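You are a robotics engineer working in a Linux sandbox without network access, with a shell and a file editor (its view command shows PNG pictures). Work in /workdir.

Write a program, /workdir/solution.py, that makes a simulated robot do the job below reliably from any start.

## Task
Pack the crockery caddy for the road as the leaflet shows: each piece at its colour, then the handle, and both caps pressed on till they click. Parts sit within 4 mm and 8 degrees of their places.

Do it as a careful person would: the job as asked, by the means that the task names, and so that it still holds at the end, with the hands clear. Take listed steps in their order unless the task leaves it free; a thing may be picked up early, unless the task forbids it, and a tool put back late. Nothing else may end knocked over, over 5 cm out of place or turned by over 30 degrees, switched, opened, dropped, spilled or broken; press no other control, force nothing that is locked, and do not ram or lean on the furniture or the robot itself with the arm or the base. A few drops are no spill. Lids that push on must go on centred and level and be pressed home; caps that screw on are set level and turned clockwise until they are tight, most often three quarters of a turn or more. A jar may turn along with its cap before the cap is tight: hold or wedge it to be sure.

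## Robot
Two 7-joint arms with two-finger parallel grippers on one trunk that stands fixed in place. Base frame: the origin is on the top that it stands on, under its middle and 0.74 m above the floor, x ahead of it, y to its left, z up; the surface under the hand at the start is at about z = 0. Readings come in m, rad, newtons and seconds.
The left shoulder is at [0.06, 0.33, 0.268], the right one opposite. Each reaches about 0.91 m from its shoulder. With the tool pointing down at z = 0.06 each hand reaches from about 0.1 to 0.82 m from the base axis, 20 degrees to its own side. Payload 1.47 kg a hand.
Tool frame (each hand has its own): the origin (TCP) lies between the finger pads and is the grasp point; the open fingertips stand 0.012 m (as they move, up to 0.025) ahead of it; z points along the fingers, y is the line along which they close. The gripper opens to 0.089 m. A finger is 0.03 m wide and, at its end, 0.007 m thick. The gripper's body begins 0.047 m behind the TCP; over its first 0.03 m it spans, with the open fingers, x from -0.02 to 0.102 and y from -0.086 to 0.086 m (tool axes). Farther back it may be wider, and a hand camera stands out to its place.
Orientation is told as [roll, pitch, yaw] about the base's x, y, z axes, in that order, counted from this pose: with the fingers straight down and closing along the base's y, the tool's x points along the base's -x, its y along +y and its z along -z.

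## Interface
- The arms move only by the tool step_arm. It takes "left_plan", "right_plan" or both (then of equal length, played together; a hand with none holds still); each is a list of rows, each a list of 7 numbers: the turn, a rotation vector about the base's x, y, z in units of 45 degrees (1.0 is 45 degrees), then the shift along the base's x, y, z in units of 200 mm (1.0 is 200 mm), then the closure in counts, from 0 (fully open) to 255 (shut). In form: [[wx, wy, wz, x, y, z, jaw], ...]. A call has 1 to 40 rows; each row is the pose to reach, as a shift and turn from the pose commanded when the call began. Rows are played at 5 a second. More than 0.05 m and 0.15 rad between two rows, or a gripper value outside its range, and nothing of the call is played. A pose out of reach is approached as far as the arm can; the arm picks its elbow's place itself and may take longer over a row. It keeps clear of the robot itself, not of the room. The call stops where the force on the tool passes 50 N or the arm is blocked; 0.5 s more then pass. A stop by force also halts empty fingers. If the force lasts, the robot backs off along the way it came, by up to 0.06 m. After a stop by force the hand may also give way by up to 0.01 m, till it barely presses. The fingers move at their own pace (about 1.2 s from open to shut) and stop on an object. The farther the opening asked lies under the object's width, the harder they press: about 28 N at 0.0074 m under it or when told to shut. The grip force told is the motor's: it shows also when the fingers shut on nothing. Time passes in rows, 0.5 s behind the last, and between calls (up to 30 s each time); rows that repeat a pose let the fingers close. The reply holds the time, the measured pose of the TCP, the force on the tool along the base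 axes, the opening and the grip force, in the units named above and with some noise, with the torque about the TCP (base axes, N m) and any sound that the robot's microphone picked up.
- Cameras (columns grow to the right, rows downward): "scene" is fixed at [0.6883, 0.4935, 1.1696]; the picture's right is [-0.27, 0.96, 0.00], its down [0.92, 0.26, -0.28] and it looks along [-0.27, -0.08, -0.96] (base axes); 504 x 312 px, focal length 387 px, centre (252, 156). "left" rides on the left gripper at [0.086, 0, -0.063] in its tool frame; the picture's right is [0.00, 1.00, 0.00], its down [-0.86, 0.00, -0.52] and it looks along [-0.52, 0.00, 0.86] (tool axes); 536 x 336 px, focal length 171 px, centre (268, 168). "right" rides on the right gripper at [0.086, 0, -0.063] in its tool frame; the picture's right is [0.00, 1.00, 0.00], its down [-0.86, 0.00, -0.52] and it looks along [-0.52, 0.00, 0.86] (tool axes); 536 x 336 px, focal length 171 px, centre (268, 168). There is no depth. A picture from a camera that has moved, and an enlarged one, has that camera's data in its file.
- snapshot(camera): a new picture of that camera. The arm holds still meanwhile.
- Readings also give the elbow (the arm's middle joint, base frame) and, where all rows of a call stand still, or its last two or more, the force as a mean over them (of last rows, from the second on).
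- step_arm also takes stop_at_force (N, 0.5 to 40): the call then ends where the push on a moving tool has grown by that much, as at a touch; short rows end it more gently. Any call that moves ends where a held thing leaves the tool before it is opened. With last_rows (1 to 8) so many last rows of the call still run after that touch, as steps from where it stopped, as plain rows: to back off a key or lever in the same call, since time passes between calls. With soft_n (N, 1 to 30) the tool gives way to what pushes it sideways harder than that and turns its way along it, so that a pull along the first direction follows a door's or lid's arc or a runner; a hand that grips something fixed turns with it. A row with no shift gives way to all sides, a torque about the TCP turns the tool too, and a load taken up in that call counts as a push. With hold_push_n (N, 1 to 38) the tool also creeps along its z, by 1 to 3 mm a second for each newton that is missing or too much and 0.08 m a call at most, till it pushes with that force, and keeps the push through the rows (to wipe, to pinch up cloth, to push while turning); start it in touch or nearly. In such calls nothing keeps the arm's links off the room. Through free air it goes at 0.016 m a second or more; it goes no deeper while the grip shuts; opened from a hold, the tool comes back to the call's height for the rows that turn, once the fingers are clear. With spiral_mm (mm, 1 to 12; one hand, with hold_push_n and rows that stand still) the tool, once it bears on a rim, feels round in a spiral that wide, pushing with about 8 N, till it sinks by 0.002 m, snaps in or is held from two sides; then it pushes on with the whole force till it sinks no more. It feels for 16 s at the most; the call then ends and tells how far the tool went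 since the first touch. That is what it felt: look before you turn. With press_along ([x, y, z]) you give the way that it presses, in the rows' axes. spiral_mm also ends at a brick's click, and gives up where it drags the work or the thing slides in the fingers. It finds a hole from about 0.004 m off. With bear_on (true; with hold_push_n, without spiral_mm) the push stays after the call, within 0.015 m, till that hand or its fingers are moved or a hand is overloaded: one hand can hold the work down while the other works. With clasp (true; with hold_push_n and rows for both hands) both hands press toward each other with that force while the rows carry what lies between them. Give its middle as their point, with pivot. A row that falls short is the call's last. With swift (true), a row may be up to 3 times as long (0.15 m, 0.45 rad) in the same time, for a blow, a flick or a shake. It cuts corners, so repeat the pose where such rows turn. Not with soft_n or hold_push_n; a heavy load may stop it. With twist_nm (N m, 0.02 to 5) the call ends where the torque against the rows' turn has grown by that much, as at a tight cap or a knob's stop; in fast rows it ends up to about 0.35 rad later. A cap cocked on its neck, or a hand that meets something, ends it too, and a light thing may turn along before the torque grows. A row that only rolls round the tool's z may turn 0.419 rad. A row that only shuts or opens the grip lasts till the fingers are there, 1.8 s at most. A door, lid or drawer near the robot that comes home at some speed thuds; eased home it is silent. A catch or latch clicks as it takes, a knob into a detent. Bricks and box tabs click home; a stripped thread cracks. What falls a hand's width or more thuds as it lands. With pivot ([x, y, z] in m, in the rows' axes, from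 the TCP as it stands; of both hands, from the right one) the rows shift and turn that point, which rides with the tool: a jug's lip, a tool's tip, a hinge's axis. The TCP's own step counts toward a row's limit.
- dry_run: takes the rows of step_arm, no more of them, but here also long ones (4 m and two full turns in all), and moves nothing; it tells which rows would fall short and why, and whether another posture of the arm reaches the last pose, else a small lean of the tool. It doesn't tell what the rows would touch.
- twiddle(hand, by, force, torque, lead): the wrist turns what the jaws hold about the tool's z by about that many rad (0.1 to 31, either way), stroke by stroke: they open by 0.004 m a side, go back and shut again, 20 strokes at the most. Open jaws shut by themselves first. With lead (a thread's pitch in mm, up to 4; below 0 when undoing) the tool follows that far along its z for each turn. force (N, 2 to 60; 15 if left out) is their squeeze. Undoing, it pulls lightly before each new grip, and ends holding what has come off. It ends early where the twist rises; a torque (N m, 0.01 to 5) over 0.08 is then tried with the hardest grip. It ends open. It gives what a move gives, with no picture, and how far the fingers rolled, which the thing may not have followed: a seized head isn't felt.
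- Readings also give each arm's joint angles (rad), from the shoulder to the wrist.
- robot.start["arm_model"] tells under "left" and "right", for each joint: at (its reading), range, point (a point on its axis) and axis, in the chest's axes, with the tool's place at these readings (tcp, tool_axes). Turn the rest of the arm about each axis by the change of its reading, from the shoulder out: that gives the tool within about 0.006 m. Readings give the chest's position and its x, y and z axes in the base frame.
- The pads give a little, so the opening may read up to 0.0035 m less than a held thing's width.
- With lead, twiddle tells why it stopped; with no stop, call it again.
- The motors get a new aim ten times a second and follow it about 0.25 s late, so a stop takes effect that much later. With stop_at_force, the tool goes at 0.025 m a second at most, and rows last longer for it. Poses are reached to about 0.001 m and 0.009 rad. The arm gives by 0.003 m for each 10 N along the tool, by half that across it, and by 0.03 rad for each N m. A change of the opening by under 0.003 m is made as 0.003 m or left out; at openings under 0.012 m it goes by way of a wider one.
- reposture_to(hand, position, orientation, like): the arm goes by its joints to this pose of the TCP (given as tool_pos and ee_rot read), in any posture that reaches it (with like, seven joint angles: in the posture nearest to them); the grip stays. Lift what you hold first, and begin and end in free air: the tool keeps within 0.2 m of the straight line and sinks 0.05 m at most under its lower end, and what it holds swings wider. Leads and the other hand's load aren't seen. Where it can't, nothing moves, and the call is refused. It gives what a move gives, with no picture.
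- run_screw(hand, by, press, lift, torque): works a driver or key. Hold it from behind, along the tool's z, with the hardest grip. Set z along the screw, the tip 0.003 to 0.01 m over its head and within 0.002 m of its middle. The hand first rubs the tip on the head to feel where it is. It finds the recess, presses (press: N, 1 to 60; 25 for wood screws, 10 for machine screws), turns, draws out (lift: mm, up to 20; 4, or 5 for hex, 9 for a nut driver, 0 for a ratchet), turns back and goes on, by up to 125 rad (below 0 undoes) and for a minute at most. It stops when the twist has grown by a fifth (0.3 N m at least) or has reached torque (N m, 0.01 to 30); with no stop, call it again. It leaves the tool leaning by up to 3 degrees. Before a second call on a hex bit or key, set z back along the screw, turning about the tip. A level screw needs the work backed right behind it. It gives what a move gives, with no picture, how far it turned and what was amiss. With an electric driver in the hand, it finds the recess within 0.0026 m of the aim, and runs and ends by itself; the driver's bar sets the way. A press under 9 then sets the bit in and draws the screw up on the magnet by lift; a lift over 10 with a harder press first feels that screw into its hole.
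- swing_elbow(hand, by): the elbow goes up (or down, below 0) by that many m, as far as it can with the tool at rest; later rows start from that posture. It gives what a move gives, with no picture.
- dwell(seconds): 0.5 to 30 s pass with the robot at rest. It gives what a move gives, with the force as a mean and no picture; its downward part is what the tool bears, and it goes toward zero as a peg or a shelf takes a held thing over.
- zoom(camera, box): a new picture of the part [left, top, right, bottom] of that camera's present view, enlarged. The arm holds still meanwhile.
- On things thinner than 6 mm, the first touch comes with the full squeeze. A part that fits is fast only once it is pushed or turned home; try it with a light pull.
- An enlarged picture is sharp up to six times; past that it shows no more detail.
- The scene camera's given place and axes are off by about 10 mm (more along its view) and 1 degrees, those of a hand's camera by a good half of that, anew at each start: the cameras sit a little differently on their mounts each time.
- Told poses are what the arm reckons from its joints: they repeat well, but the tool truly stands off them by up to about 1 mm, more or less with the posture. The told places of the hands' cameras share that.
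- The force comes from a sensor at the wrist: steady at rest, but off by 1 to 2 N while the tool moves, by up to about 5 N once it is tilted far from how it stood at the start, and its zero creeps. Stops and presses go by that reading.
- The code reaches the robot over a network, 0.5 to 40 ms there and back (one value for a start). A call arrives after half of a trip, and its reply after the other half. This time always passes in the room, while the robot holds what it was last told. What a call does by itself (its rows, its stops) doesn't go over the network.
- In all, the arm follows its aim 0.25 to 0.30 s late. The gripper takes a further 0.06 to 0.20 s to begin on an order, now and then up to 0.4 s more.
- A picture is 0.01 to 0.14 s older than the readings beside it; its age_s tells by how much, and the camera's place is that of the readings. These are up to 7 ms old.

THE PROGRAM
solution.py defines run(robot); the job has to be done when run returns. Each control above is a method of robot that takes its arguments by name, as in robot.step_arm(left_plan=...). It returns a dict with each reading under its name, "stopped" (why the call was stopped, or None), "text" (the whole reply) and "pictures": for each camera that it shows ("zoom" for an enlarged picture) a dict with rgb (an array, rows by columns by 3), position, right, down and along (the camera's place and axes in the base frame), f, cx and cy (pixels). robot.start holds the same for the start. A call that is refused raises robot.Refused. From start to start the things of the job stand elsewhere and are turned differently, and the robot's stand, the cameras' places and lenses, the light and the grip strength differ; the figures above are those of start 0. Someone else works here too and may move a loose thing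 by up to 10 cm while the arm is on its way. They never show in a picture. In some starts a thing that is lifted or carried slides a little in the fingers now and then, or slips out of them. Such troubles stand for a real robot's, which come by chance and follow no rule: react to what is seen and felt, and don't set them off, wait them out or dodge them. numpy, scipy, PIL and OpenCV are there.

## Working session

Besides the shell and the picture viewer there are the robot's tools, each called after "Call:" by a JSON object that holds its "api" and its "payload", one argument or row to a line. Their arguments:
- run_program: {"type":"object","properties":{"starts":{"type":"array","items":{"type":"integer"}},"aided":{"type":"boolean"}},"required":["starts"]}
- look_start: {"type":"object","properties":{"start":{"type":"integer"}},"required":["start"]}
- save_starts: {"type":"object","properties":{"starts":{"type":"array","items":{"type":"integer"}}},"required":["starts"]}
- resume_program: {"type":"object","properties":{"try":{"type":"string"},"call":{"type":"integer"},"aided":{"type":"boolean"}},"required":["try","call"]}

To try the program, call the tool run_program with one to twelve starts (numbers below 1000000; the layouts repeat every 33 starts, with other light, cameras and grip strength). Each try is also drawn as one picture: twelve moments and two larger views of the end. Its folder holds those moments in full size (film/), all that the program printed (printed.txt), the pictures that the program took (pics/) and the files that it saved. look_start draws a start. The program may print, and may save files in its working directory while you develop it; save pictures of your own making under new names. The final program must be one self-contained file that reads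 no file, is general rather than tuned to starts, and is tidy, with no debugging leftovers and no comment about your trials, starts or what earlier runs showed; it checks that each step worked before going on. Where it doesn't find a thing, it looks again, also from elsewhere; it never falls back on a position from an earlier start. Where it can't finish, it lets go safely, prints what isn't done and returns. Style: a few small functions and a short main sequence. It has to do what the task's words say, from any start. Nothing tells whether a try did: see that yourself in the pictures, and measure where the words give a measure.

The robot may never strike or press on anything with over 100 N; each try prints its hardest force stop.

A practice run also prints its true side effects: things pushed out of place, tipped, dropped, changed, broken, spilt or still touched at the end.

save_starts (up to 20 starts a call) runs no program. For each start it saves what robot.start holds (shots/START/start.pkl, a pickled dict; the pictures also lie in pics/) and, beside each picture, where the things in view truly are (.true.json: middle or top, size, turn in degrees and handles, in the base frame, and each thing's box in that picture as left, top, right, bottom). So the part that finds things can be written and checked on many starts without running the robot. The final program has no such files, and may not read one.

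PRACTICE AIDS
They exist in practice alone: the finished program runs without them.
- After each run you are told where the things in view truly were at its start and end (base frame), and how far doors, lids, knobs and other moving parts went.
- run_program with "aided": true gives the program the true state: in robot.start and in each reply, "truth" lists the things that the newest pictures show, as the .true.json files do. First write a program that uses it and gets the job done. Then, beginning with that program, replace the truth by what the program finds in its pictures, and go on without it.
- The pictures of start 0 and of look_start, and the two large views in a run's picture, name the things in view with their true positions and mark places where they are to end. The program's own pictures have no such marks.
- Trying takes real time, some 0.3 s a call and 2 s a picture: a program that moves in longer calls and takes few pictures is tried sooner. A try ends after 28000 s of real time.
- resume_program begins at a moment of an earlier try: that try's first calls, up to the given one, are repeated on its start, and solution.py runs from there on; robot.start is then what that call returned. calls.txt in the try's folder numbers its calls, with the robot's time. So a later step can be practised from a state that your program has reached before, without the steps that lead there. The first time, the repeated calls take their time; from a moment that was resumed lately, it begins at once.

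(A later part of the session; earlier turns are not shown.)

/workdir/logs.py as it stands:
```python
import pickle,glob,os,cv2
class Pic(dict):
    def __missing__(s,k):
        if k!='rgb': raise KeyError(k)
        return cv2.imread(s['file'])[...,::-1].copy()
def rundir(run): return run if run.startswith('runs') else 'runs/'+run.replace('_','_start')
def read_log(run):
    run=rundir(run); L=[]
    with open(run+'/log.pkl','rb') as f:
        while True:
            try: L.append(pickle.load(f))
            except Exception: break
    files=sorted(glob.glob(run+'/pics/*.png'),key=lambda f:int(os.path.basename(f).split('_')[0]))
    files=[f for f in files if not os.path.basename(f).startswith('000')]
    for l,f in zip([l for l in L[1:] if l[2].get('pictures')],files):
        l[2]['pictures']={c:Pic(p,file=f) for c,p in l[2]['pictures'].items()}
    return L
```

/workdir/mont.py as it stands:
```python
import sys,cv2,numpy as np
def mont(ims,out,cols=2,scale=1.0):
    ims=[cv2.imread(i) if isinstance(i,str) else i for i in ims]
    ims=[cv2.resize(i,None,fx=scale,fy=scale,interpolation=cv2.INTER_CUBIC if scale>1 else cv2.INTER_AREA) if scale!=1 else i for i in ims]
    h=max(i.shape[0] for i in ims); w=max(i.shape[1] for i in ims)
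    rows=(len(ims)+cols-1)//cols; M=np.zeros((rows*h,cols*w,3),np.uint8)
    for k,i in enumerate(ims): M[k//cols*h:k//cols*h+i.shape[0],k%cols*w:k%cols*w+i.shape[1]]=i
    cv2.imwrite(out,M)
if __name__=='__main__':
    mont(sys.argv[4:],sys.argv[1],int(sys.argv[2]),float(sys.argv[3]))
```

Call:
{"api": "run_program", "payload": {
  "starts": [199,201,202,205,209,210,212,216],
  "aided": true
}}

```text
start 199: the program ran to its end; ended at 3041 s after 2646 calls; force stops 0; side effects: none; picture: runs/025_start199/film.png
truly, at the start (base frame, m): red picnic plate middle [0.251, 0.033, 0.089], turned 100.0 degrees; red picnic cup middle [0.511, 0.67, 0.043], turned -115.0 degrees; red egg cup middle [0.435, 0.087, 0.019], turned 92.0 degrees; red picnic spoon middle [0.508, 0.603, 0.073], turned -83.0 degrees; yellow picnic plate middle [0.264, -0.038, 0.089], turned 100.0 degrees; yellow picnic cup middle [0.326, 0.544, 0.043], turned 108.0 degrees; yellow egg cup middle [0.445, -0.084, 0.019], turned -7.0 degrees; yellow picnic spoon middle [0.196, 0.512, 0.073], turned 169.0 degrees; green picnic plate middle [0.245, 0.069, 0.089], turned 100.0 degrees; green picnic cup middle [0.29, 0.695, 0.043], turned -13.0 degrees; green egg cup middle [0.394, -0.188, 0.019], turned 40.0 degrees; green picnic spoon middle [0.252, 0.607, 0.073], turned 36.0 degrees; blue picnic plate middle [0.258, -0.002, 0.089], turned 100.0 degrees; blue picnic cup middle [0.411, 0.8, 0.043], turned -107.0 degrees; blue egg cup middle [0.402, -0.005, 0.019], turned -87.0 degrees; blue picnic spoon middle [0.38, 0.638, 0.073], turned 92.0 degrees
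truly, at the end (base frame, m): red picnic plate middle [0.27, 0.244, 0.092], turned 170.0 degrees; red picnic cup middle [0.221, 0.175, 0.051], turned 51.0 degrees; red egg cup middle [0.425, 0.175, 0.027], turned 164.0 degrees; red picnic spoon middle [0.38, 0.246, 0.081], turned 90.0 degrees; yellow picnic plate middle [0.27, 0.28, 0.092], turned 170.0 degrees; yellow picnic cup middle [0.295, 0.175, 0.051], turned 115.0 degrees; yellow egg cup middle [0.367, 0.175, 0.027], turned 15.0 degrees; yellow picnic spoon middle [0.38, 0.283, 0.081], turned 90.0 degrees; green picnic plate middle [0.27, 0.316, 0.092], turned 171.0 degrees; green picnic cup middle [0.295, 0.425, 0.051], turned -45.0 degrees; green egg cup middle [0.365, 0.425, 0.027], turned 31.0 degrees; green picnic spoon middle [0.38, 0.318, 0.081], turned 90.0 degrees; blue picnic plate middle [0.269, 0.352, 0.092], turned 170.0 degrees; blue picnic cup middle [0.22, 0.424, 0.051], turned -17.0 degrees; blue egg cup middle [0.425, 0.426, 0.027], turned -97.0 degrees; blue picnic spoon middle [0.38, 0.354, 0.081], turned 91.0 degrees
green spoon: test drop
salt pot: test drop
salt pot: it does not sit right
salt pot: it does not go into its place
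salt pot: it does not go into its place
salt pot: it does not sit right
salt pot: it does not go into its place
a step could not be finished
not done: salt pot, handle, right cap, left cap
real s 5068 cpu s 641 MB 833

start 201: the program ran to its end; ended at 1773 s after 1379 calls; force stops 0; side effects: none; picture: runs/025_start201/film.png
truly, at the start (base frame, m): red picnic plate middle [0.273, 0.038, 0.089], turned 99.0 degrees; red picnic cup middle [0.22, 0.809, 0.043], turned 1.0 degrees; red egg cup middle [0.509, -0.129, 0.019], turned 152.0 degrees; red picnic spoon middle [0.518, 0.469, 0.073], turned 109.0 degrees; yellow picnic plate middle [0.284, -0.033, 0.089], turned 99.0 degrees; yellow picnic cup middle [0.336, 0.59, 0.043], turned 51.0 degrees; yellow egg cup middle [0.472, 0.022, 0.019], turned 112.0 degrees; yellow picnic spoon middle [0.543, 0.661, 0.073], turned -143.0 degrees; green picnic plate middle [0.268, 0.074, 0.089], turned 99.0 degrees; green picnic cup middle [0.392, 0.79, 0.043], turned -40.0 degrees; green egg cup middle [0.282, -0.147, 0.019], turned 19.0 degrees; green picnic spoon middle [0.188, 0.559, 0.073], turned 111.0 degrees; blue picnic plate middle [0.279, 0.003, 0.089], turned 99.0 degrees; blue picnic cup middle [0.212, 0.698, 0.043], turned 22.0 degrees; blue egg cup middle [0.475, -0.053, 0.019], turned 148.0 degrees; blue picnic spoon middle [0.327, 0.699, 0.073], turned -49.0 degrees
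truly, at the end (base frame, m): red picnic plate middle [0.268, 0.244, 0.092], turned 178.0 degrees; red picnic cup middle [0.219, 0.176, 0.051], turned -172.0 degrees; red egg cup middle [0.422, 0.175, 0.027], turned -164.0 degrees; red picnic spoon middle [0.261, 0.555, 0.073], turned 0.0 degrees; yellow picnic plate middle [0.268, 0.28, 0.092], turned 179.0 degrees; yellow picnic cup middle [0.293, 0.175, 0.051], turned 71.0 degrees; yellow egg cup middle [0.366, 0.174, 0.027], turned 27.0 degrees; yellow picnic spoon middle [0.379, 0.282, 0.081], turned 104.0 degrees; green picnic plate middle [0.267, 0.316, 0.092], turned 178.0 degrees; green picnic cup middle [0.294, 0.424, 0.051], turned -106.0 degrees; green egg cup middle [0.365, 0.425, 0.027], turned 105.0 degrees; green picnic spoon middle [0.379, 0.318, 0.081], turned 90.0 degrees; blue picnic plate middle [0.268, 0.352, 0.092], turned 178.0 degrees; blue picnic cup middle [0.219, 0.425, 0.051], turned -45.0 degrees; blue egg cup middle [0.423, 0.424, 0.027], turned 168.0 degrees; blue picnic spoon middle [0.379, 0.353, 0.081], turned 91.0 degrees
green spoon: test drop
yellow spoon: it does not sit right
a step could not be finished
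not done: red spoon, yellow spoon, salt pot, handle, right cap, left cap
real s 2497 cpu s 279 MB 841

start 202: the program ran to its end; ended at 1548 s after 1245 calls; force stops 0; side effects: none; picture: runs/025_start202/film.png
truly, at the start (base frame, m): red picnic plate middle [0.251, -0.009, 0.089], turned 81.0 degrees; red picnic cup middle [0.203, 0.69, 0.043], turned 57.0 degrees; red egg cup middle [0.033, 0.114, 0.019], turned -14.0 degrees; red picnic spoon middle [0.345, 0.722, 0.073], turned -72.0 degrees; yellow picnic plate middle [0.24, -0.08, 0.089], turned 81.0 degrees; yellow picnic cup middle [0.462, 0.691, 0.043], turned 173.0 degrees; yellow egg cup middle [0.447, -0.178, 0.019], turned -124.0 degrees; yellow picnic spoon middle [0.461, 0.582, 0.073], turned 96.0 degrees; green picnic plate middle [0.256, 0.027, 0.089], turned 81.0 degrees; green picnic cup middle [0.289, 0.524, 0.043], turned 112.0 degrees; green egg cup middle [0.446, 0.035, 0.019], turned -26.0 degrees; green picnic spoon middle [0.003, 0.492, 0.073], turned -6.0 degrees; blue picnic plate middle [0.245, -0.045, 0.089], turned 81.0 degrees; blue picnic cup middle [0.19, 0.588, 0.043], turned 53.0 degrees; blue egg cup middle [0.46, 0.163, 0.019], turned 157.0 degrees; blue picnic spoon middle [0.282, 0.795, 0.073], turned 59.0 degrees
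truly, at the end (base frame, m): red picnic plate middle [0.224, 0.234, 0.092], turned 174.0 degrees; red picnic cup middle [0.171, 0.167, 0.051], turned -169.0 degrees; red egg cup middle [0.376, 0.154, 0.027], turned -56.0 degrees; red picnic spoon middle [0.336, 0.228, 0.081], turned 86.0 degrees; yellow picnic plate middle [0.229, 0.27, 0.092], turned 174.0 degrees; yellow picnic cup middle [0.246, 0.162, 0.051], turned 141.0 degrees; yellow egg cup middle [0.318, 0.158, 0.027], turned -153.0 degrees; yellow picnic spoon middle [0.339, 0.263, 0.081], turned 85.0 degrees; green picnic plate middle [0.229, 0.306, 0.092], turned 174.0 degrees; green picnic cup middle [0.264, 0.412, 0.051], turned 176.0 degrees; green egg cup middle [0.338, 0.407, 0.027], turned 23.0 degrees; green picnic spoon middle [0.342, 0.299, 0.081], turned 86.0 degrees; blue picnic plate middle [0.234, 0.343, 0.092], turned -177.0 degrees; blue picnic cup middle [0.191, 0.419, 0.051], turned 74.0 degrees; blue egg cup middle [0.395, 0.402, 0.027], turned 127.0 degrees; blue picnic spoon middle [0.344, 0.335, 0.081], turned 86.0 degrees
red spoon: it slipped out of the fingers
salt pot: test drop
not done: nothing
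real s 2445 cpu s 436 MB 793

start 205: the program ran to its end; ended at 1975 s after 1661 calls; force stops 0; side effects: none; picture: runs/025_start205/film.png
truly, at the start (base frame, m): red picnic plate middle [0.292, -0.014, 0.089], turned 76.0 degrees; red picnic cup middle [0.217, 0.615, 0.043], turned 79.0 degrees; red egg cup middle [0.461, -0.123, 0.019], turned 112.0 degrees; red picnic spoon middle [0.498, 0.72, 0.073], turned 52.0 degrees; yellow picnic plate middle [0.275, -0.084, 0.089], turned 76.0 degrees; yellow picnic cup middle [0.325, 0.622, 0.043], turned 46.0 degrees; yellow egg cup middle [0.269, -0.206, 0.019], turned 62.0 degrees; yellow picnic spoon middle [0.153, 0.523, 0.073], turned 40.0 degrees; green picnic plate middle [0.301, 0.021, 0.089], turned 76.0 degrees; green picnic cup middle [0.256, 0.492, 0.043], turned 71.0 degrees; green egg cup middle [0.498, -0.048, 0.019], turned 67.0 degrees; green picnic spoon middle [0.309, 0.751, 0.073], turned 156.0 degrees; blue picnic plate middle [0.284, -0.049, 0.089], turned 76.0 degrees; blue picnic cup middle [0.165, 0.742, 0.043], turned 144.0 degrees; blue egg cup middle [0.385, -0.254, 0.019], turned -23.0 degrees; blue picnic spoon middle [0.358, 0.75, 0.073], turned -50.0 degrees
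truly, at the end (base frame, m): red picnic plate middle [0.266, 0.194, 0.092], turned 179.0 degrees; red picnic cup middle [0.22, 0.126, 0.051], turned -37.0 degrees; red egg cup middle [0.422, 0.125, 0.027], turned -145.0 degrees; red picnic spoon middle [0.379, 0.196, 0.081], turned 90.0 degrees; yellow picnic plate middle [0.266, 0.23, 0.092], turned 178.0 degrees; yellow picnic cup middle [0.292, 0.126, 0.051], turned 59.0 degrees; yellow egg cup middle [0.364, 0.125, 0.027], turned 39.0 degrees; yellow picnic spoon middle [0.377, 0.232, 0.081], turned 90.0 degrees; green picnic plate middle [0.269, 0.266, 0.092], turned 178.0 degrees; green picnic cup middle [0.293, 0.375, 0.051], turned 94.0 degrees; green egg cup middle [0.365, 0.375, 0.027], turned 56.0 degrees; green picnic spoon middle [0.378, 0.268, 0.081], turned 90.0 degrees; blue picnic plate middle [0.268, 0.302, 0.092], turned 179.0 degrees; blue picnic cup middle [0.219, 0.376, 0.051], turned 90.0 degrees; blue egg cup middle [0.423, 0.375, 0.027], turned -60.0 degrees; blue picnic spoon middle [0.379, 0.304, 0.081], turned 90.0 degrees
red cup: test drop
green spoon: test drop
blue spoon: it does not sit right
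salt pot: it slipped out of the fingers
not done: nothing
real s 3125 cpu s 706 MB 836

start 209: the program ran to its end; ended at 1673 s after 1387 calls; force stops 0; side effects: none; picture: runs/025_start209/film.png
truly, at the start (base frame, m): red picnic plate middle [0.2, -0.008, 0.089], turned 68.0 degrees; red picnic cup middle [0.205, 0.647, 0.043], turned -124.0 degrees; red egg cup middle [0.497, 0.022, 0.019], turned 172.0 degrees; red picnic spoon middle [0.505, 0.7, 0.073], turned -8.0 degrees; yellow picnic plate middle [0.173, -0.075, 0.089], turned 68.0 degrees; yellow picnic cup middle [0.328, 0.763, 0.043], turned 32.0 degrees; yellow egg cup middle [0.496, -0.174, 0.019], turned -141.0 degrees; yellow picnic spoon middle [0.256, 0.507, 0.073], turned 20.0 degrees; green picnic plate middle [0.213, 0.025, 0.089], turned 68.0 degrees; green picnic cup middle [0.122, 0.44, 0.043], turned 6.0 degrees; green egg cup middle [0.282, -0.209, 0.019], turned 163.0 degrees; green picnic spoon middle [0.491, 0.497, 0.073], turned 113.0 degrees; blue picnic plate middle [0.187, -0.042, 0.089], turned 68.0 degrees; blue picnic cup middle [0.305, 0.649, 0.043], turned -24.0 degrees; blue egg cup middle [0.351, 0.008, 0.019], turned 88.0 degrees; blue picnic spoon middle [0.272, 0.561, 0.073], turned 1.0 degrees
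truly, at the end (base frame, m): red picnic plate middle [0.267, 0.244, 0.092], turned 179.0 degrees; red picnic cup middle [0.22, 0.176, 0.051], turned -3.0 degrees; red egg cup middle [0.422, 0.175, 0.027], turned -102.0 degrees; red picnic spoon middle [0.378, 0.245, 0.081], turned 90.0 degrees; yellow picnic plate middle [0.268, 0.28, 0.092], turned 178.0 degrees; yellow picnic cup middle [0.294, 0.175, 0.051], turned 28.0 degrees; yellow egg cup middle [0.365, 0.174, 0.027], turned 136.0 degrees; yellow picnic spoon middle [0.378, 0.282, 0.081], turned 90.0 degrees; green picnic plate middle [0.266, 0.316, 0.092], turned 179.0 degrees; green picnic cup middle [0.293, 0.426, 0.051], turned -28.0 degrees; green egg cup middle [0.365, 0.426, 0.027], turned -170.0 degrees; green picnic spoon middle [0.379, 0.318, 0.081], turned 90.0 degrees; blue picnic plate middle [0.266, 0.352, 0.092], turned 179.0 degrees; blue picnic cup middle [0.219, 0.424, 0.051], turned -69.0 degrees; blue egg cup middle [0.423, 0.424, 0.027], turned 108.0 degrees; blue picnic spoon middle [0.378, 0.353, 0.081], turned 90.0 degrees
yellow cup: test drop
yellow spoon: test drop
not done: nothing
real s 2689 cpu s 546 MB 836

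start 210: the program ran to its end; ended at 3028 s after 2758 calls; force stops 0; side effects: none; picture: runs/025_start210/film.png
truly, at the start (base frame, m): red picnic plate middle [0.197, 0.03, 0.089], turned 96.0 degrees; red picnic cup middle [0.262, 0.675, 0.043], turned -23.0 degrees; red egg cup middle [0.178, -0.126, 0.019], turned -56.0 degrees; red picnic spoon middle [0.515, 0.464, 0.073], turned 10.0 degrees; yellow picnic plate middle [0.205, -0.041, 0.089], turned 96.0 degrees; yellow picnic cup middle [0.314, 0.536, 0.043], turned 123.0 degrees; yellow egg cup middle [0.352, -0.12, 0.019], turned -127.0 degrees; yellow picnic spoon middle [0.264, 0.76, 0.073], turned -158.0 degrees; green picnic plate middle [0.193, 0.066, 0.089], turned 96.0 degrees; green picnic cup middle [0.204, 0.55, 0.043], turned 105.0 degrees; green egg cup middle [0.41, 0.004, 0.019], turned -176.0 degrees; green picnic spoon middle [0.368, 0.662, 0.073], turned -69.0 degrees; blue picnic plate middle [0.201, -0.006, 0.089], turned 96.0 degrees; blue picnic cup middle [0.455, 0.746, 0.043], turned 17.0 degrees; blue egg cup middle [0.47, 0.089, 0.019], turned 46.0 degrees; blue picnic spoon middle [0.421, 0.823, 0.073], turned -72.0 degrees
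truly, at the end (base frame, m): red picnic plate middle [0.267, 0.244, 0.092], turned 164.0 degrees; red picnic cup middle [0.219, 0.176, 0.051], turned 20.0 degrees; red egg cup middle [0.422, 0.177, 0.027], turned 19.0 degrees; red picnic spoon middle [0.379, 0.246, 0.081], turned 90.0 degrees; yellow picnic plate middle [0.27, 0.281, 0.092], turned 173.0 degrees; yellow picnic cup middle [0.294, 0.176, 0.051], turned -175.0 degrees; yellow egg cup middle [0.365, 0.176, 0.027], turned -102.0 degrees; yellow picnic spoon middle [0.378, 0.283, 0.081], turned 91.0 degrees; green picnic plate middle [0.267, 0.317, 0.092], turned 175.0 degrees; green picnic cup middle [0.293, 0.425, 0.051], turned 131.0 degrees; green egg cup middle [0.364, 0.426, 0.027], turned -58.0 degrees; green picnic spoon middle [0.379, 0.318, 0.081], turned 90.0 degrees; blue picnic plate middle [0.266, 0.353, 0.092], turned 175.0 degrees; blue picnic cup middle [0.22, 0.427, 0.051], turned 145.0 degrees; blue egg cup middle [0.423, 0.426, 0.027], turned 106.0 degrees; blue picnic spoon middle [0.378, 0.354, 0.081], turned 90.0 degrees
green spoon: test drop
yellow spoon: it does not sit right
yellow spoon: it is not to be seen, or there is no room to take it
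yellow spoon: it is not to be seen, or there is no room to take it
salt pot: test drop
right cap: it does not click
right cap: it does not go into its place
right cap: it is not to be seen, or there is no room to take it
right cap: it is not to be seen, or there is no room to take it
right cap: it is not to be seen, or there is no room to take it
right cap: it is not to be seen, or there is no room to take it
a step could not be finished
not done: right cap
real s 4711 cpu s 708 MB 837

start 212: the program ran to its end; ended at 1344 s after 1113 calls; force stops 0; side effects: none; picture: runs/025_start212/film.png
truly, at the start (base frame, m): red picnic plate middle [0.2, 0.036, 0.089], turned 94.0 degrees; red picnic cup middle [0.185, 0.556, 0.043], turned 63.0 degrees; red egg cup middle [0.449, 0.076, 0.019], turned -102.0 degrees; red picnic spoon middle [0.542, 0.428, 0.073], turned 178.0 degrees; yellow picnic plate middle [0.205, -0.036, 0.089], turned 94.0 degrees; yellow picnic cup middle [0.181, 0.654, 0.043], turned 164.0 degrees; yellow egg cup middle [0.413, 0.0, 0.019], turned -125.0 degrees; yellow picnic spoon middle [0.426, 0.783, 0.073], turned 140.0 degrees; green picnic plate middle [0.197, 0.072, 0.089], turned 94.0 degrees; green picnic cup middle [0.257, 0.775, 0.043], turned 67.0 degrees; green egg cup middle [0.442, -0.154, 0.019], turned 17.0 degrees; green picnic spoon middle [0.512, 0.508, 0.073], turned -60.0 degrees; blue picnic plate middle [0.203, 0.0, 0.089], turned 94.0 degrees; blue picnic cup middle [0.344, 0.549, 0.043], turned 111.0 degrees; blue egg cup middle [0.262, -0.125, 0.019], turned 158.0 degrees; blue picnic spoon middle [0.468, 0.709, 0.073], turned -83.0 degrees
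truly, at the end (base frame, m): red picnic plate middle [0.268, 0.244, 0.092], turned 179.0 degrees; red picnic cup middle [0.219, 0.174, 0.051], turned -81.0 degrees; red egg cup middle [0.423, 0.175, 0.027], turned -30.0 degrees; red picnic spoon middle [0.378, 0.245, 0.081], turned 90.0 degrees; yellow picnic plate middle [0.269, 0.28, 0.092], turned 179.0 degrees; yellow picnic cup middle [0.294, 0.174, 0.051], turned 158.0 degrees; yellow egg cup middle [0.366, 0.175, 0.027], turned -144.0 degrees; yellow picnic spoon middle [0.379, 0.281, 0.081], turned 90.0 degrees; green picnic plate middle [0.271, 0.316, 0.092], turned 179.0 degrees; green picnic cup middle [0.294, 0.425, 0.051], turned 8.0 degrees; green egg cup middle [0.366, 0.424, 0.027], turned -139.0 degrees; green picnic spoon middle [0.379, 0.318, 0.081], turned 90.0 degrees; blue picnic plate middle [0.268, 0.352, 0.092], turned 178.0 degrees; blue picnic cup middle [0.219, 0.426, 0.051], turned 104.0 degrees; blue egg cup middle [0.424, 0.425, 0.027], turned -154.0 degrees; blue picnic spoon middle [0.378, 0.353, 0.081], turned 90.0 degrees
green spoon: test drop
salt pot: test drop
not done: nothing
real s 2063 cpu s 274 MB 834

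start 216: the program ran to its end; ended at 1562 s after 1371 calls; force stops 0; side effects: none; picture: runs/025_start216/film.png
truly, at the start (base frame, m): red picnic plate middle [0.275, -0.001, 0.089], turned 104.0 degrees; red picnic cup middle [0.267, 0.67, 0.043], turned -62.0 degrees; red egg cup middle [0.433, 0.055, 0.019], turned 103.0 degrees; red picnic spoon middle [0.337, 0.784, 0.073], turned 104.0 degrees; yellow picnic plate middle [0.292, -0.071, 0.089], turned 104.0 degrees; yellow picnic cup middle [0.476, 0.815, 0.043], turned -80.0 degrees; yellow egg cup middle [0.446, -0.075, 0.019], turned -167.0 degrees; yellow picnic spoon middle [0.284, 0.75, 0.073], turned 129.0 degrees; green picnic plate middle [0.267, 0.034, 0.089], turned 104.0 degrees; green picnic cup middle [0.243, 0.544, 0.043], turned 97.0 degrees; green egg cup middle [0.381, -0.169, 0.019], turned 156.0 degrees; green picnic spoon middle [0.474, 0.752, 0.073], turned -80.0 degrees; blue picnic plate middle [0.284, -0.036, 0.089], turned 104.0 degrees; blue picnic cup middle [0.213, 0.81, 0.043], turned -117.0 degrees; blue egg cup middle [0.471, -0.168, 0.019], turned 33.0 degrees; blue picnic spoon middle [0.482, 0.476, 0.073], turned -25.0 degrees
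truly, at the end (base frame, m): red picnic plate middle [0.269, 0.244, 0.092], turned 178.0 degrees; red picnic cup middle [0.218, 0.174, 0.051], turned -105.0 degrees; red egg cup middle [0.423, 0.175, 0.027], turned 81.0 degrees; red picnic spoon middle [0.379, 0.246, 0.081], turned 90.0 degrees; yellow picnic plate middle [0.271, 0.28, 0.092], turned 177.0 degrees; yellow picnic cup middle [0.293, 0.176, 0.051], turned 120.0 degrees; yellow egg cup middle [0.365, 0.176, 0.027], turned 151.0 degrees; yellow picnic spoon middle [0.379, 0.282, 0.081], turned 90.0 degrees; green picnic plate middle [0.27, 0.316, 0.092], turned 172.0 degrees; green picnic cup middle [0.293, 0.424, 0.051], turned 53.0 degrees; green egg cup middle [0.366, 0.425, 0.027], turned -3.0 degrees; green picnic spoon middle [0.379, 0.317, 0.081], turned 90.0 degrees; blue picnic plate middle [0.268, 0.352, 0.092], turned 178.0 degrees; blue picnic cup middle [0.22, 0.426, 0.051], turned -111.0 degrees; blue egg cup middle [0.423, 0.425, 0.027], turned -13.0 degrees; blue picnic spoon middle [0.379, 0.354, 0.081], turned 90.0 degrees
yellow plate: it slipped out of the fingers
blue plate: it slipped out of the fingers
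yellow plate: it does not sit right
green cup: test drop
blue spoon: test drop
not done: nothing
real s 2305 cpu s 322 MB 837
```

```bash
cd /workdir; F='there (.* (cup|spoon|cap|plate)|handle|leaflet|spoon stand)|tap|ease|seated .* plate|  low'; echo == 199; grep -v -E "$F" runs/025_start199/notes.txt | sed -n '/DROP salt/,$p' | cut -c1-150 | head -44; echo == 201; grep -v -E "$F" runs/025_start201/notes.txt | sed -n '/MISPLACED/,$p' | grep -E "ASIDE|tilt|TROUBLE" | cut -c1-110 | head -12; echo == 210; grep -v -E "$F" runs/025_start210/notes.txt | sed -n '/ handle [0-9]/,$p' | grep -v "push" | cut -c1-150 | head -40
```

```text
== 199
 942 DROP salt pot [257.6 706.1 87.7] 34.797
 944 TROUBLE salt pot test drop
1030   there salt pot [0.190 -0.866 0.000] 0.262
1030   fallen salt pot 0.267 0.461 [0.0 1.0 0.0 0.3 0.7 0.0]
1030   fallen salt pot 0.461 0.442 [0.0 -1.0 0.0 0.2 0.8 0.0]
1030   search salt pot [0.251 0.716 0.017] 0.461
1030 ASIDE salt pot [0.260 0.557] [0.0 0.0 1.0]
1030 salt pot 7.054 left tilt -31.558
1039   there salt pot [0.6 3.4 -0.0] 0.493
1042   width 33.500 34.000 [-0.700 0.000 0.100]
1044   bias [1.0 3.3 -0.6] [1.1 0.0 0.0] 0.514
1059   down [0.3 0.2 7.2] [-0.300 -0.100 0.600]
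1146   fallen salt pot 0.321 0.277 [-0.397 0.918 0.000 0.041 -0.002 0.017]
1146   fallen salt pot 0.321 0.435 [0.128 -0.273 0.953 0.256 0.570 0.006]
1146   search salt pot [0.256 0.570 0.006] 0.435
1146 ASIDE salt pot [0.260 0.557] [0.0 0.0 1.0]
1146 salt pot 0.686 left tilt -11.081
1154   there salt pot [-1.7 -1.6 -0.0] 0.437
1157   width 33.500 34.000 [-0.7 0.0 1.3]
1159   bias [4.2 -5.8 -2.8] [-0.148 -0.115 -0.000] 0.401
1172   down [0.5 0.1 8.3] [-0.8 -0.2 1.1]
1260   fallen salt pot 0.419 0.292 [-0.1 -1.0 0.0 0.0 0.0 0.0]
1260   fallen salt pot 0.419 0.476 [0.0 -0.0 1.0 0.2 0.5 0.0]
1260   search salt pot [0.247 0.548 0.000] 0.419
1260 salt pot 5.472 left tilt -29.221
1270   there salt pot [1.1 -6.3 0.0] 0.429
1273   width 34.100 34.000 [-0.600 -0.200 0.900]
1275   bias [0.4 -2.0 0.3] [1.2 -0.8 0.0] 0.564
1285   hold [0.103 0.106 0.033] 0.000 [0.502 0.462] [0.513 0.467] 
1285   hold [1.5 0.6 -0.1] 2.361 [0.502 0.462] [0.576 0.490] 
1285   caddy [-0.189 -0.191 0.224] 0.859
1288   down [0.2 -0.3 11.8] [-1.2 -1.1 0.5]
1295   down [-3.3 -0.6 7.9] [-2.8 -0.2 1.0]
1314   there caddy [0.379 0.284 -0.003] 0.780
1314   seated salt pot [0.1 -0.4 11.4] [-0.143 0.527 0.711] 0.204 0.526
1314 MISPLACED salt pot
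1314 salt pot 7.841 left tilt -29.749
1323   there salt pot [-2.1 -0.0 0.0] 0.483
1326   width 34.100 34.000 [-0.4 -0.5 1.3]
1328   bias [3.4 -0.4 2.3] [0.010 -0.490 0.001] 0.446
1337   hold [-0.248 -0.140 0.666] 0.000 [0.485 0.460] [0.546 0.541] 
1337   hold [-0.654 -0.080 0.233] 0.706 [0.485 0.460] [0.569 0.562] 
1337   caddy [-0.391 0.020 0.288] 0.860
1340   down [-0.5 -0.8 18.9] [-1.0 -0.2 0.3]
== 201
 822 ASIDE red spoon [0.260 0.554] [0.0 0.0 1.0]
 822 red spoon 7.125 left tilt -0.000
 856 red spoon 3.009 left tilt 0.000
 888 ASIDE red spoon [0.260 0.554] [0.0 0.0 1.0]
 888 red spoon 7.136 left tilt -0.000
 920 red spoon 3.034 left tilt 0.000
 952 ASIDE red spoon [0.260 0.554] [0.0 0.0 1.0]
 952 red spoon 7.203 left tilt -0.000
 986 red spoon 3.060 left tilt 0.000
1018 ASIDE red spoon [0.260 0.554] [0.0 0.0 1.0]
1018 red spoon 7.153 left tilt -0.000
1051 red spoon 3.065 left tilt 0.000
== 210
1615 handle 1.704 left tilt -29.221
1626   width 11.600 11.400 [-0.200 -0.900 0.000]
1628   bias [-0.009 0.290 0.569] [-0.020 0.001 -0.000] 0.623
1639   hold [-1.2 0.0 0.7] 0.000 [0.280 0.283] [0.529 0.513] TAKEN
1639   hold [-1.6 -0.4 0.2] 1.021 [0.529 0.513] [0.550 0.541] 
1642   down [0.828 0.140 0.757] [0.1 -1.2 -0.4]
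1659   there caddy [0.086 0.016 -0.000] 0.730
1659 right cap 6.526 left tilt 0.000
1670   width 22.800 22.800 [-0.3 -1.0 -0.3]
1672   bias [-0.8 2.6 3.5] [-0.674 -0.025 0.003] 0.583
1686   hold [-1.0 -0.1 -1.8] 0.000 [0.350 0.443] [0.552 0.581] TAKEN
1686   hold [-0.3 -5.2 -4.9] 7.818 [0.552 0.581] [0.745 0.794] TAKEN
1695   hold [-0.290 -0.020 0.015] 0.000 [0.657 0.701] [0.682 0.684] 
1695   hold [-0.324 0.030 0.037] 0.396 [0.657 0.701] [0.682 0.690] 
1698   down [0.6 -0.4 7.5] [-0.400 -0.900 0.400]
1700 press 5.121 right -9.740
1728 TROUBLE right cap it does not click
1810 right cap 7.706 right tilt 0.000
1826   width 26.100 22.800 [-0.200 -0.200 0.200]
1828   bias [0.1 0.7 2.3] [0.087 -0.000 -0.000] 0.661
1837   hold [0.321 0.011 0.007] 0.000 [0.637 0.755] [0.675 0.748] 
1837   hold [0.403 -0.236 -0.145] 1.636 [0.637 0.755] [0.712 0.759] 
1840   down [-0.2 -0.3 11.9] [-0.400 -0.500 0.400]
1926   down [1.7 -0.5 11.6] [-0.100 0.300 -0.100]
1946   hold [0.7 -0.1 2.9] 0.000 [0.203 0.018] [0.556 0.632] TAKEN
1946   hold [0.0 -4.5 0.6] 8.592 [0.556 0.632] [0.688 0.803] TAKEN
1955   hold [0.124 -0.033 0.065] 0.000 [0.739 0.796] [0.735 0.801] 
1955   hold [0.132 -0.018 0.044] 0.324 [0.739 0.796] [0.736 0.801] 
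1958   down [0.5 -0.0 12.6] [-0.200 -0.600 0.600]
2044   down [2.2 -2.2 11.9] [-0.500 -0.700 0.300]
2064   hold [0.188 0.044 0.167] 0.000 [0.718 0.805] [0.743 0.802] 
2064   hold [0.156 0.131 0.267] 0.280 [0.718 0.805] [0.752 0.803] 
2067   down [0.5 0.3 12.3] [-0.500 -0.600 0.300]
2153   down [2.7 -1.8 11.6] [-0.600 -0.800 0.300]
2173   hold [-0.156 0.046 0.448] 0.000 [0.650 0.788] [0.724 0.797] 
2173   hold [-0.188 0.282 0.634] 0.610 [0.650 0.788] [0.732 0.796] 
2176   down [-0.3 0.8 11.9] [-0.500 -0.600 0.400]
2262   down [2.1 -1.1 11.7] [-0.800 -0.700 0.000]
2273 TROUBLE right cap it does not go into its place
2282   hold [-0.061 -0.056 0.351] 0.000 [0.795 0.655] [0.788 0.772] 
```

```bash
cd /workdir; export OMP_NUM_THREADS=1; cat pick.py; python - <<'E'
from logs import *
for run,a,b,key in [('025_210',1480,1830,'cap'),('025_199',930,1330,'salt')]:
    L=read_log(run); last={}
    for i in range(a,b):
        for t in L[i][2].get('truth',[]):
            if key in t['name']:
                v=(t['centre'],t.get('tilt'))
                if last.get(t['name'])!=v: print(run,i,t['name'],v,t.get('yaw')); last[t['name']]=v
    print([(i,L[i][0][0]) for i in range(a,b) if L[i][0] in('snapshot','zoom') and (1660<i<1700 or 1030<i<1060)])
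E
grep -h -E "cap [0-9]|press |TROUBLE.*cap" runs/025_start2{02,05,09,12,16}/notes.txt | grep -v there | cut -c1-60 | paste - - - -; grep -h -A8 -E "cap [0-9].*tilt -?28" runs/025_start2{02,05,09,12,16}/notes.txt | grep -E "down|hold" | cut -c1-110
```

```text
import pickle,sys,cv2
from logs import *
from mont import mont
ims=[];cache={}
for a in sys.argv[3:]:
    run,ids=a.split(':'); L=read_log(run)
    for i in map(int,ids.split(',')):
        I=list(L[i][2]['pictures'].values())[0]['rgb'][...,::-1].copy(); cv2.putText(I,f'{run}:{i}',(3,16),0,0.55,(0,255,255),1); ims.append(I)
mont(ims,'/workdir/v/a.png',int(sys.argv[1]),float(sys.argv[2]))
[(1661, 's'), (1662, 'z'), (1663, 'z'), (1664, 'z'), (1666, 's'), (1667, 'z'), (1671, 's'), (1672, 'z'), (1681, 's'), (1682, 'z'), (1683, 'z'), (1685, 's'), (1686, 'z'), (1690, 's'), (1691, 'z'), (1692, 'z'), (1694, 's'), (1695, 'z')]
[(1033, 's'), (1034, 'z'), (1035, 'z'), (1036, 'z'), (1038, 's'), (1039, 'z'), (1043, 's'), (1044, 'z'), (1051, 's'), (1052, 'z'), (1053, 'z'), (1055, 's'), (1056, 'z')]
1122 right cap 4.731 left tilt 0.000	1160 press 4.973 left -9.740	1176 left cap 12.237 left tilt -9.740	1213 press 12.487 left -19.481
1530 right cap 5.486 left tilt -9.740	1564 press 4.277 right -9.740	1585 left cap 10.506 left tilt -9.740	1619 press 12.071 left -19.481
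1244 right cap 5.478 left tilt -9.740	1284 press 5.110 right -9.740	1311 left cap 7.768 left tilt -9.740	1353 press 8.343 left -9.740
 997 right cap 4.493 left tilt 0.000	1031 press 4.932 left -9.740	1046 left cap 6.663 left tilt -9.740	1079 press 8.401 left -9.740
1248 right cap 5.496 left tilt -9.740	1283 press 5.068 left -9.740	1297 left cap 6.888 left tilt -9.740	1336 press 8.229 left -9.740
```

```bash
cd /workdir; export OMP_NUM_THREADS=1; python pick.py 3 .85 025_210:1667,1672,1682,1686,1695 025_199:1039,1044,1056; grep -E "cap" runs/025_start210/notes.txt | awk '$1<1700' | cut -c1-100 | tail -22
```

```text
 735   there right cap [-0.701 -0.211 -0.000] 0.770
 735   there left cap [0.515 -0.209 0.000] 0.720
 848   there right cap [0.616 0.129 0.000] 0.714
 848   there left cap [-0.067 0.280 0.000] 0.674
1025   there right cap [-0.610 0.000 -0.000] 0.760
1025   there left cap [0.185 -0.169 -0.000] 0.707
1106   there right cap [0.129 -0.319 -0.000] 0.718
1106   there left cap [-0.336 -0.308 -0.000] 0.778
1339   there right cap [-4.5 -1.7 0.0] 0.727
1339   there left cap [0.136 0.608 0.000] 0.702
1451   there right cap [0.244 0.239 -0.000] 0.773
1451   there left cap [-0.171 -0.227 -0.000] 0.772
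1570   there right cap [-0.252 0.163 -0.000] 0.749
1570   there left cap [0.303 -0.062 0.000] 0.688
1659 right cap 6.526 left tilt 0.000
1667   there right cap [-0.054 -0.541 -0.000] 0.855
```

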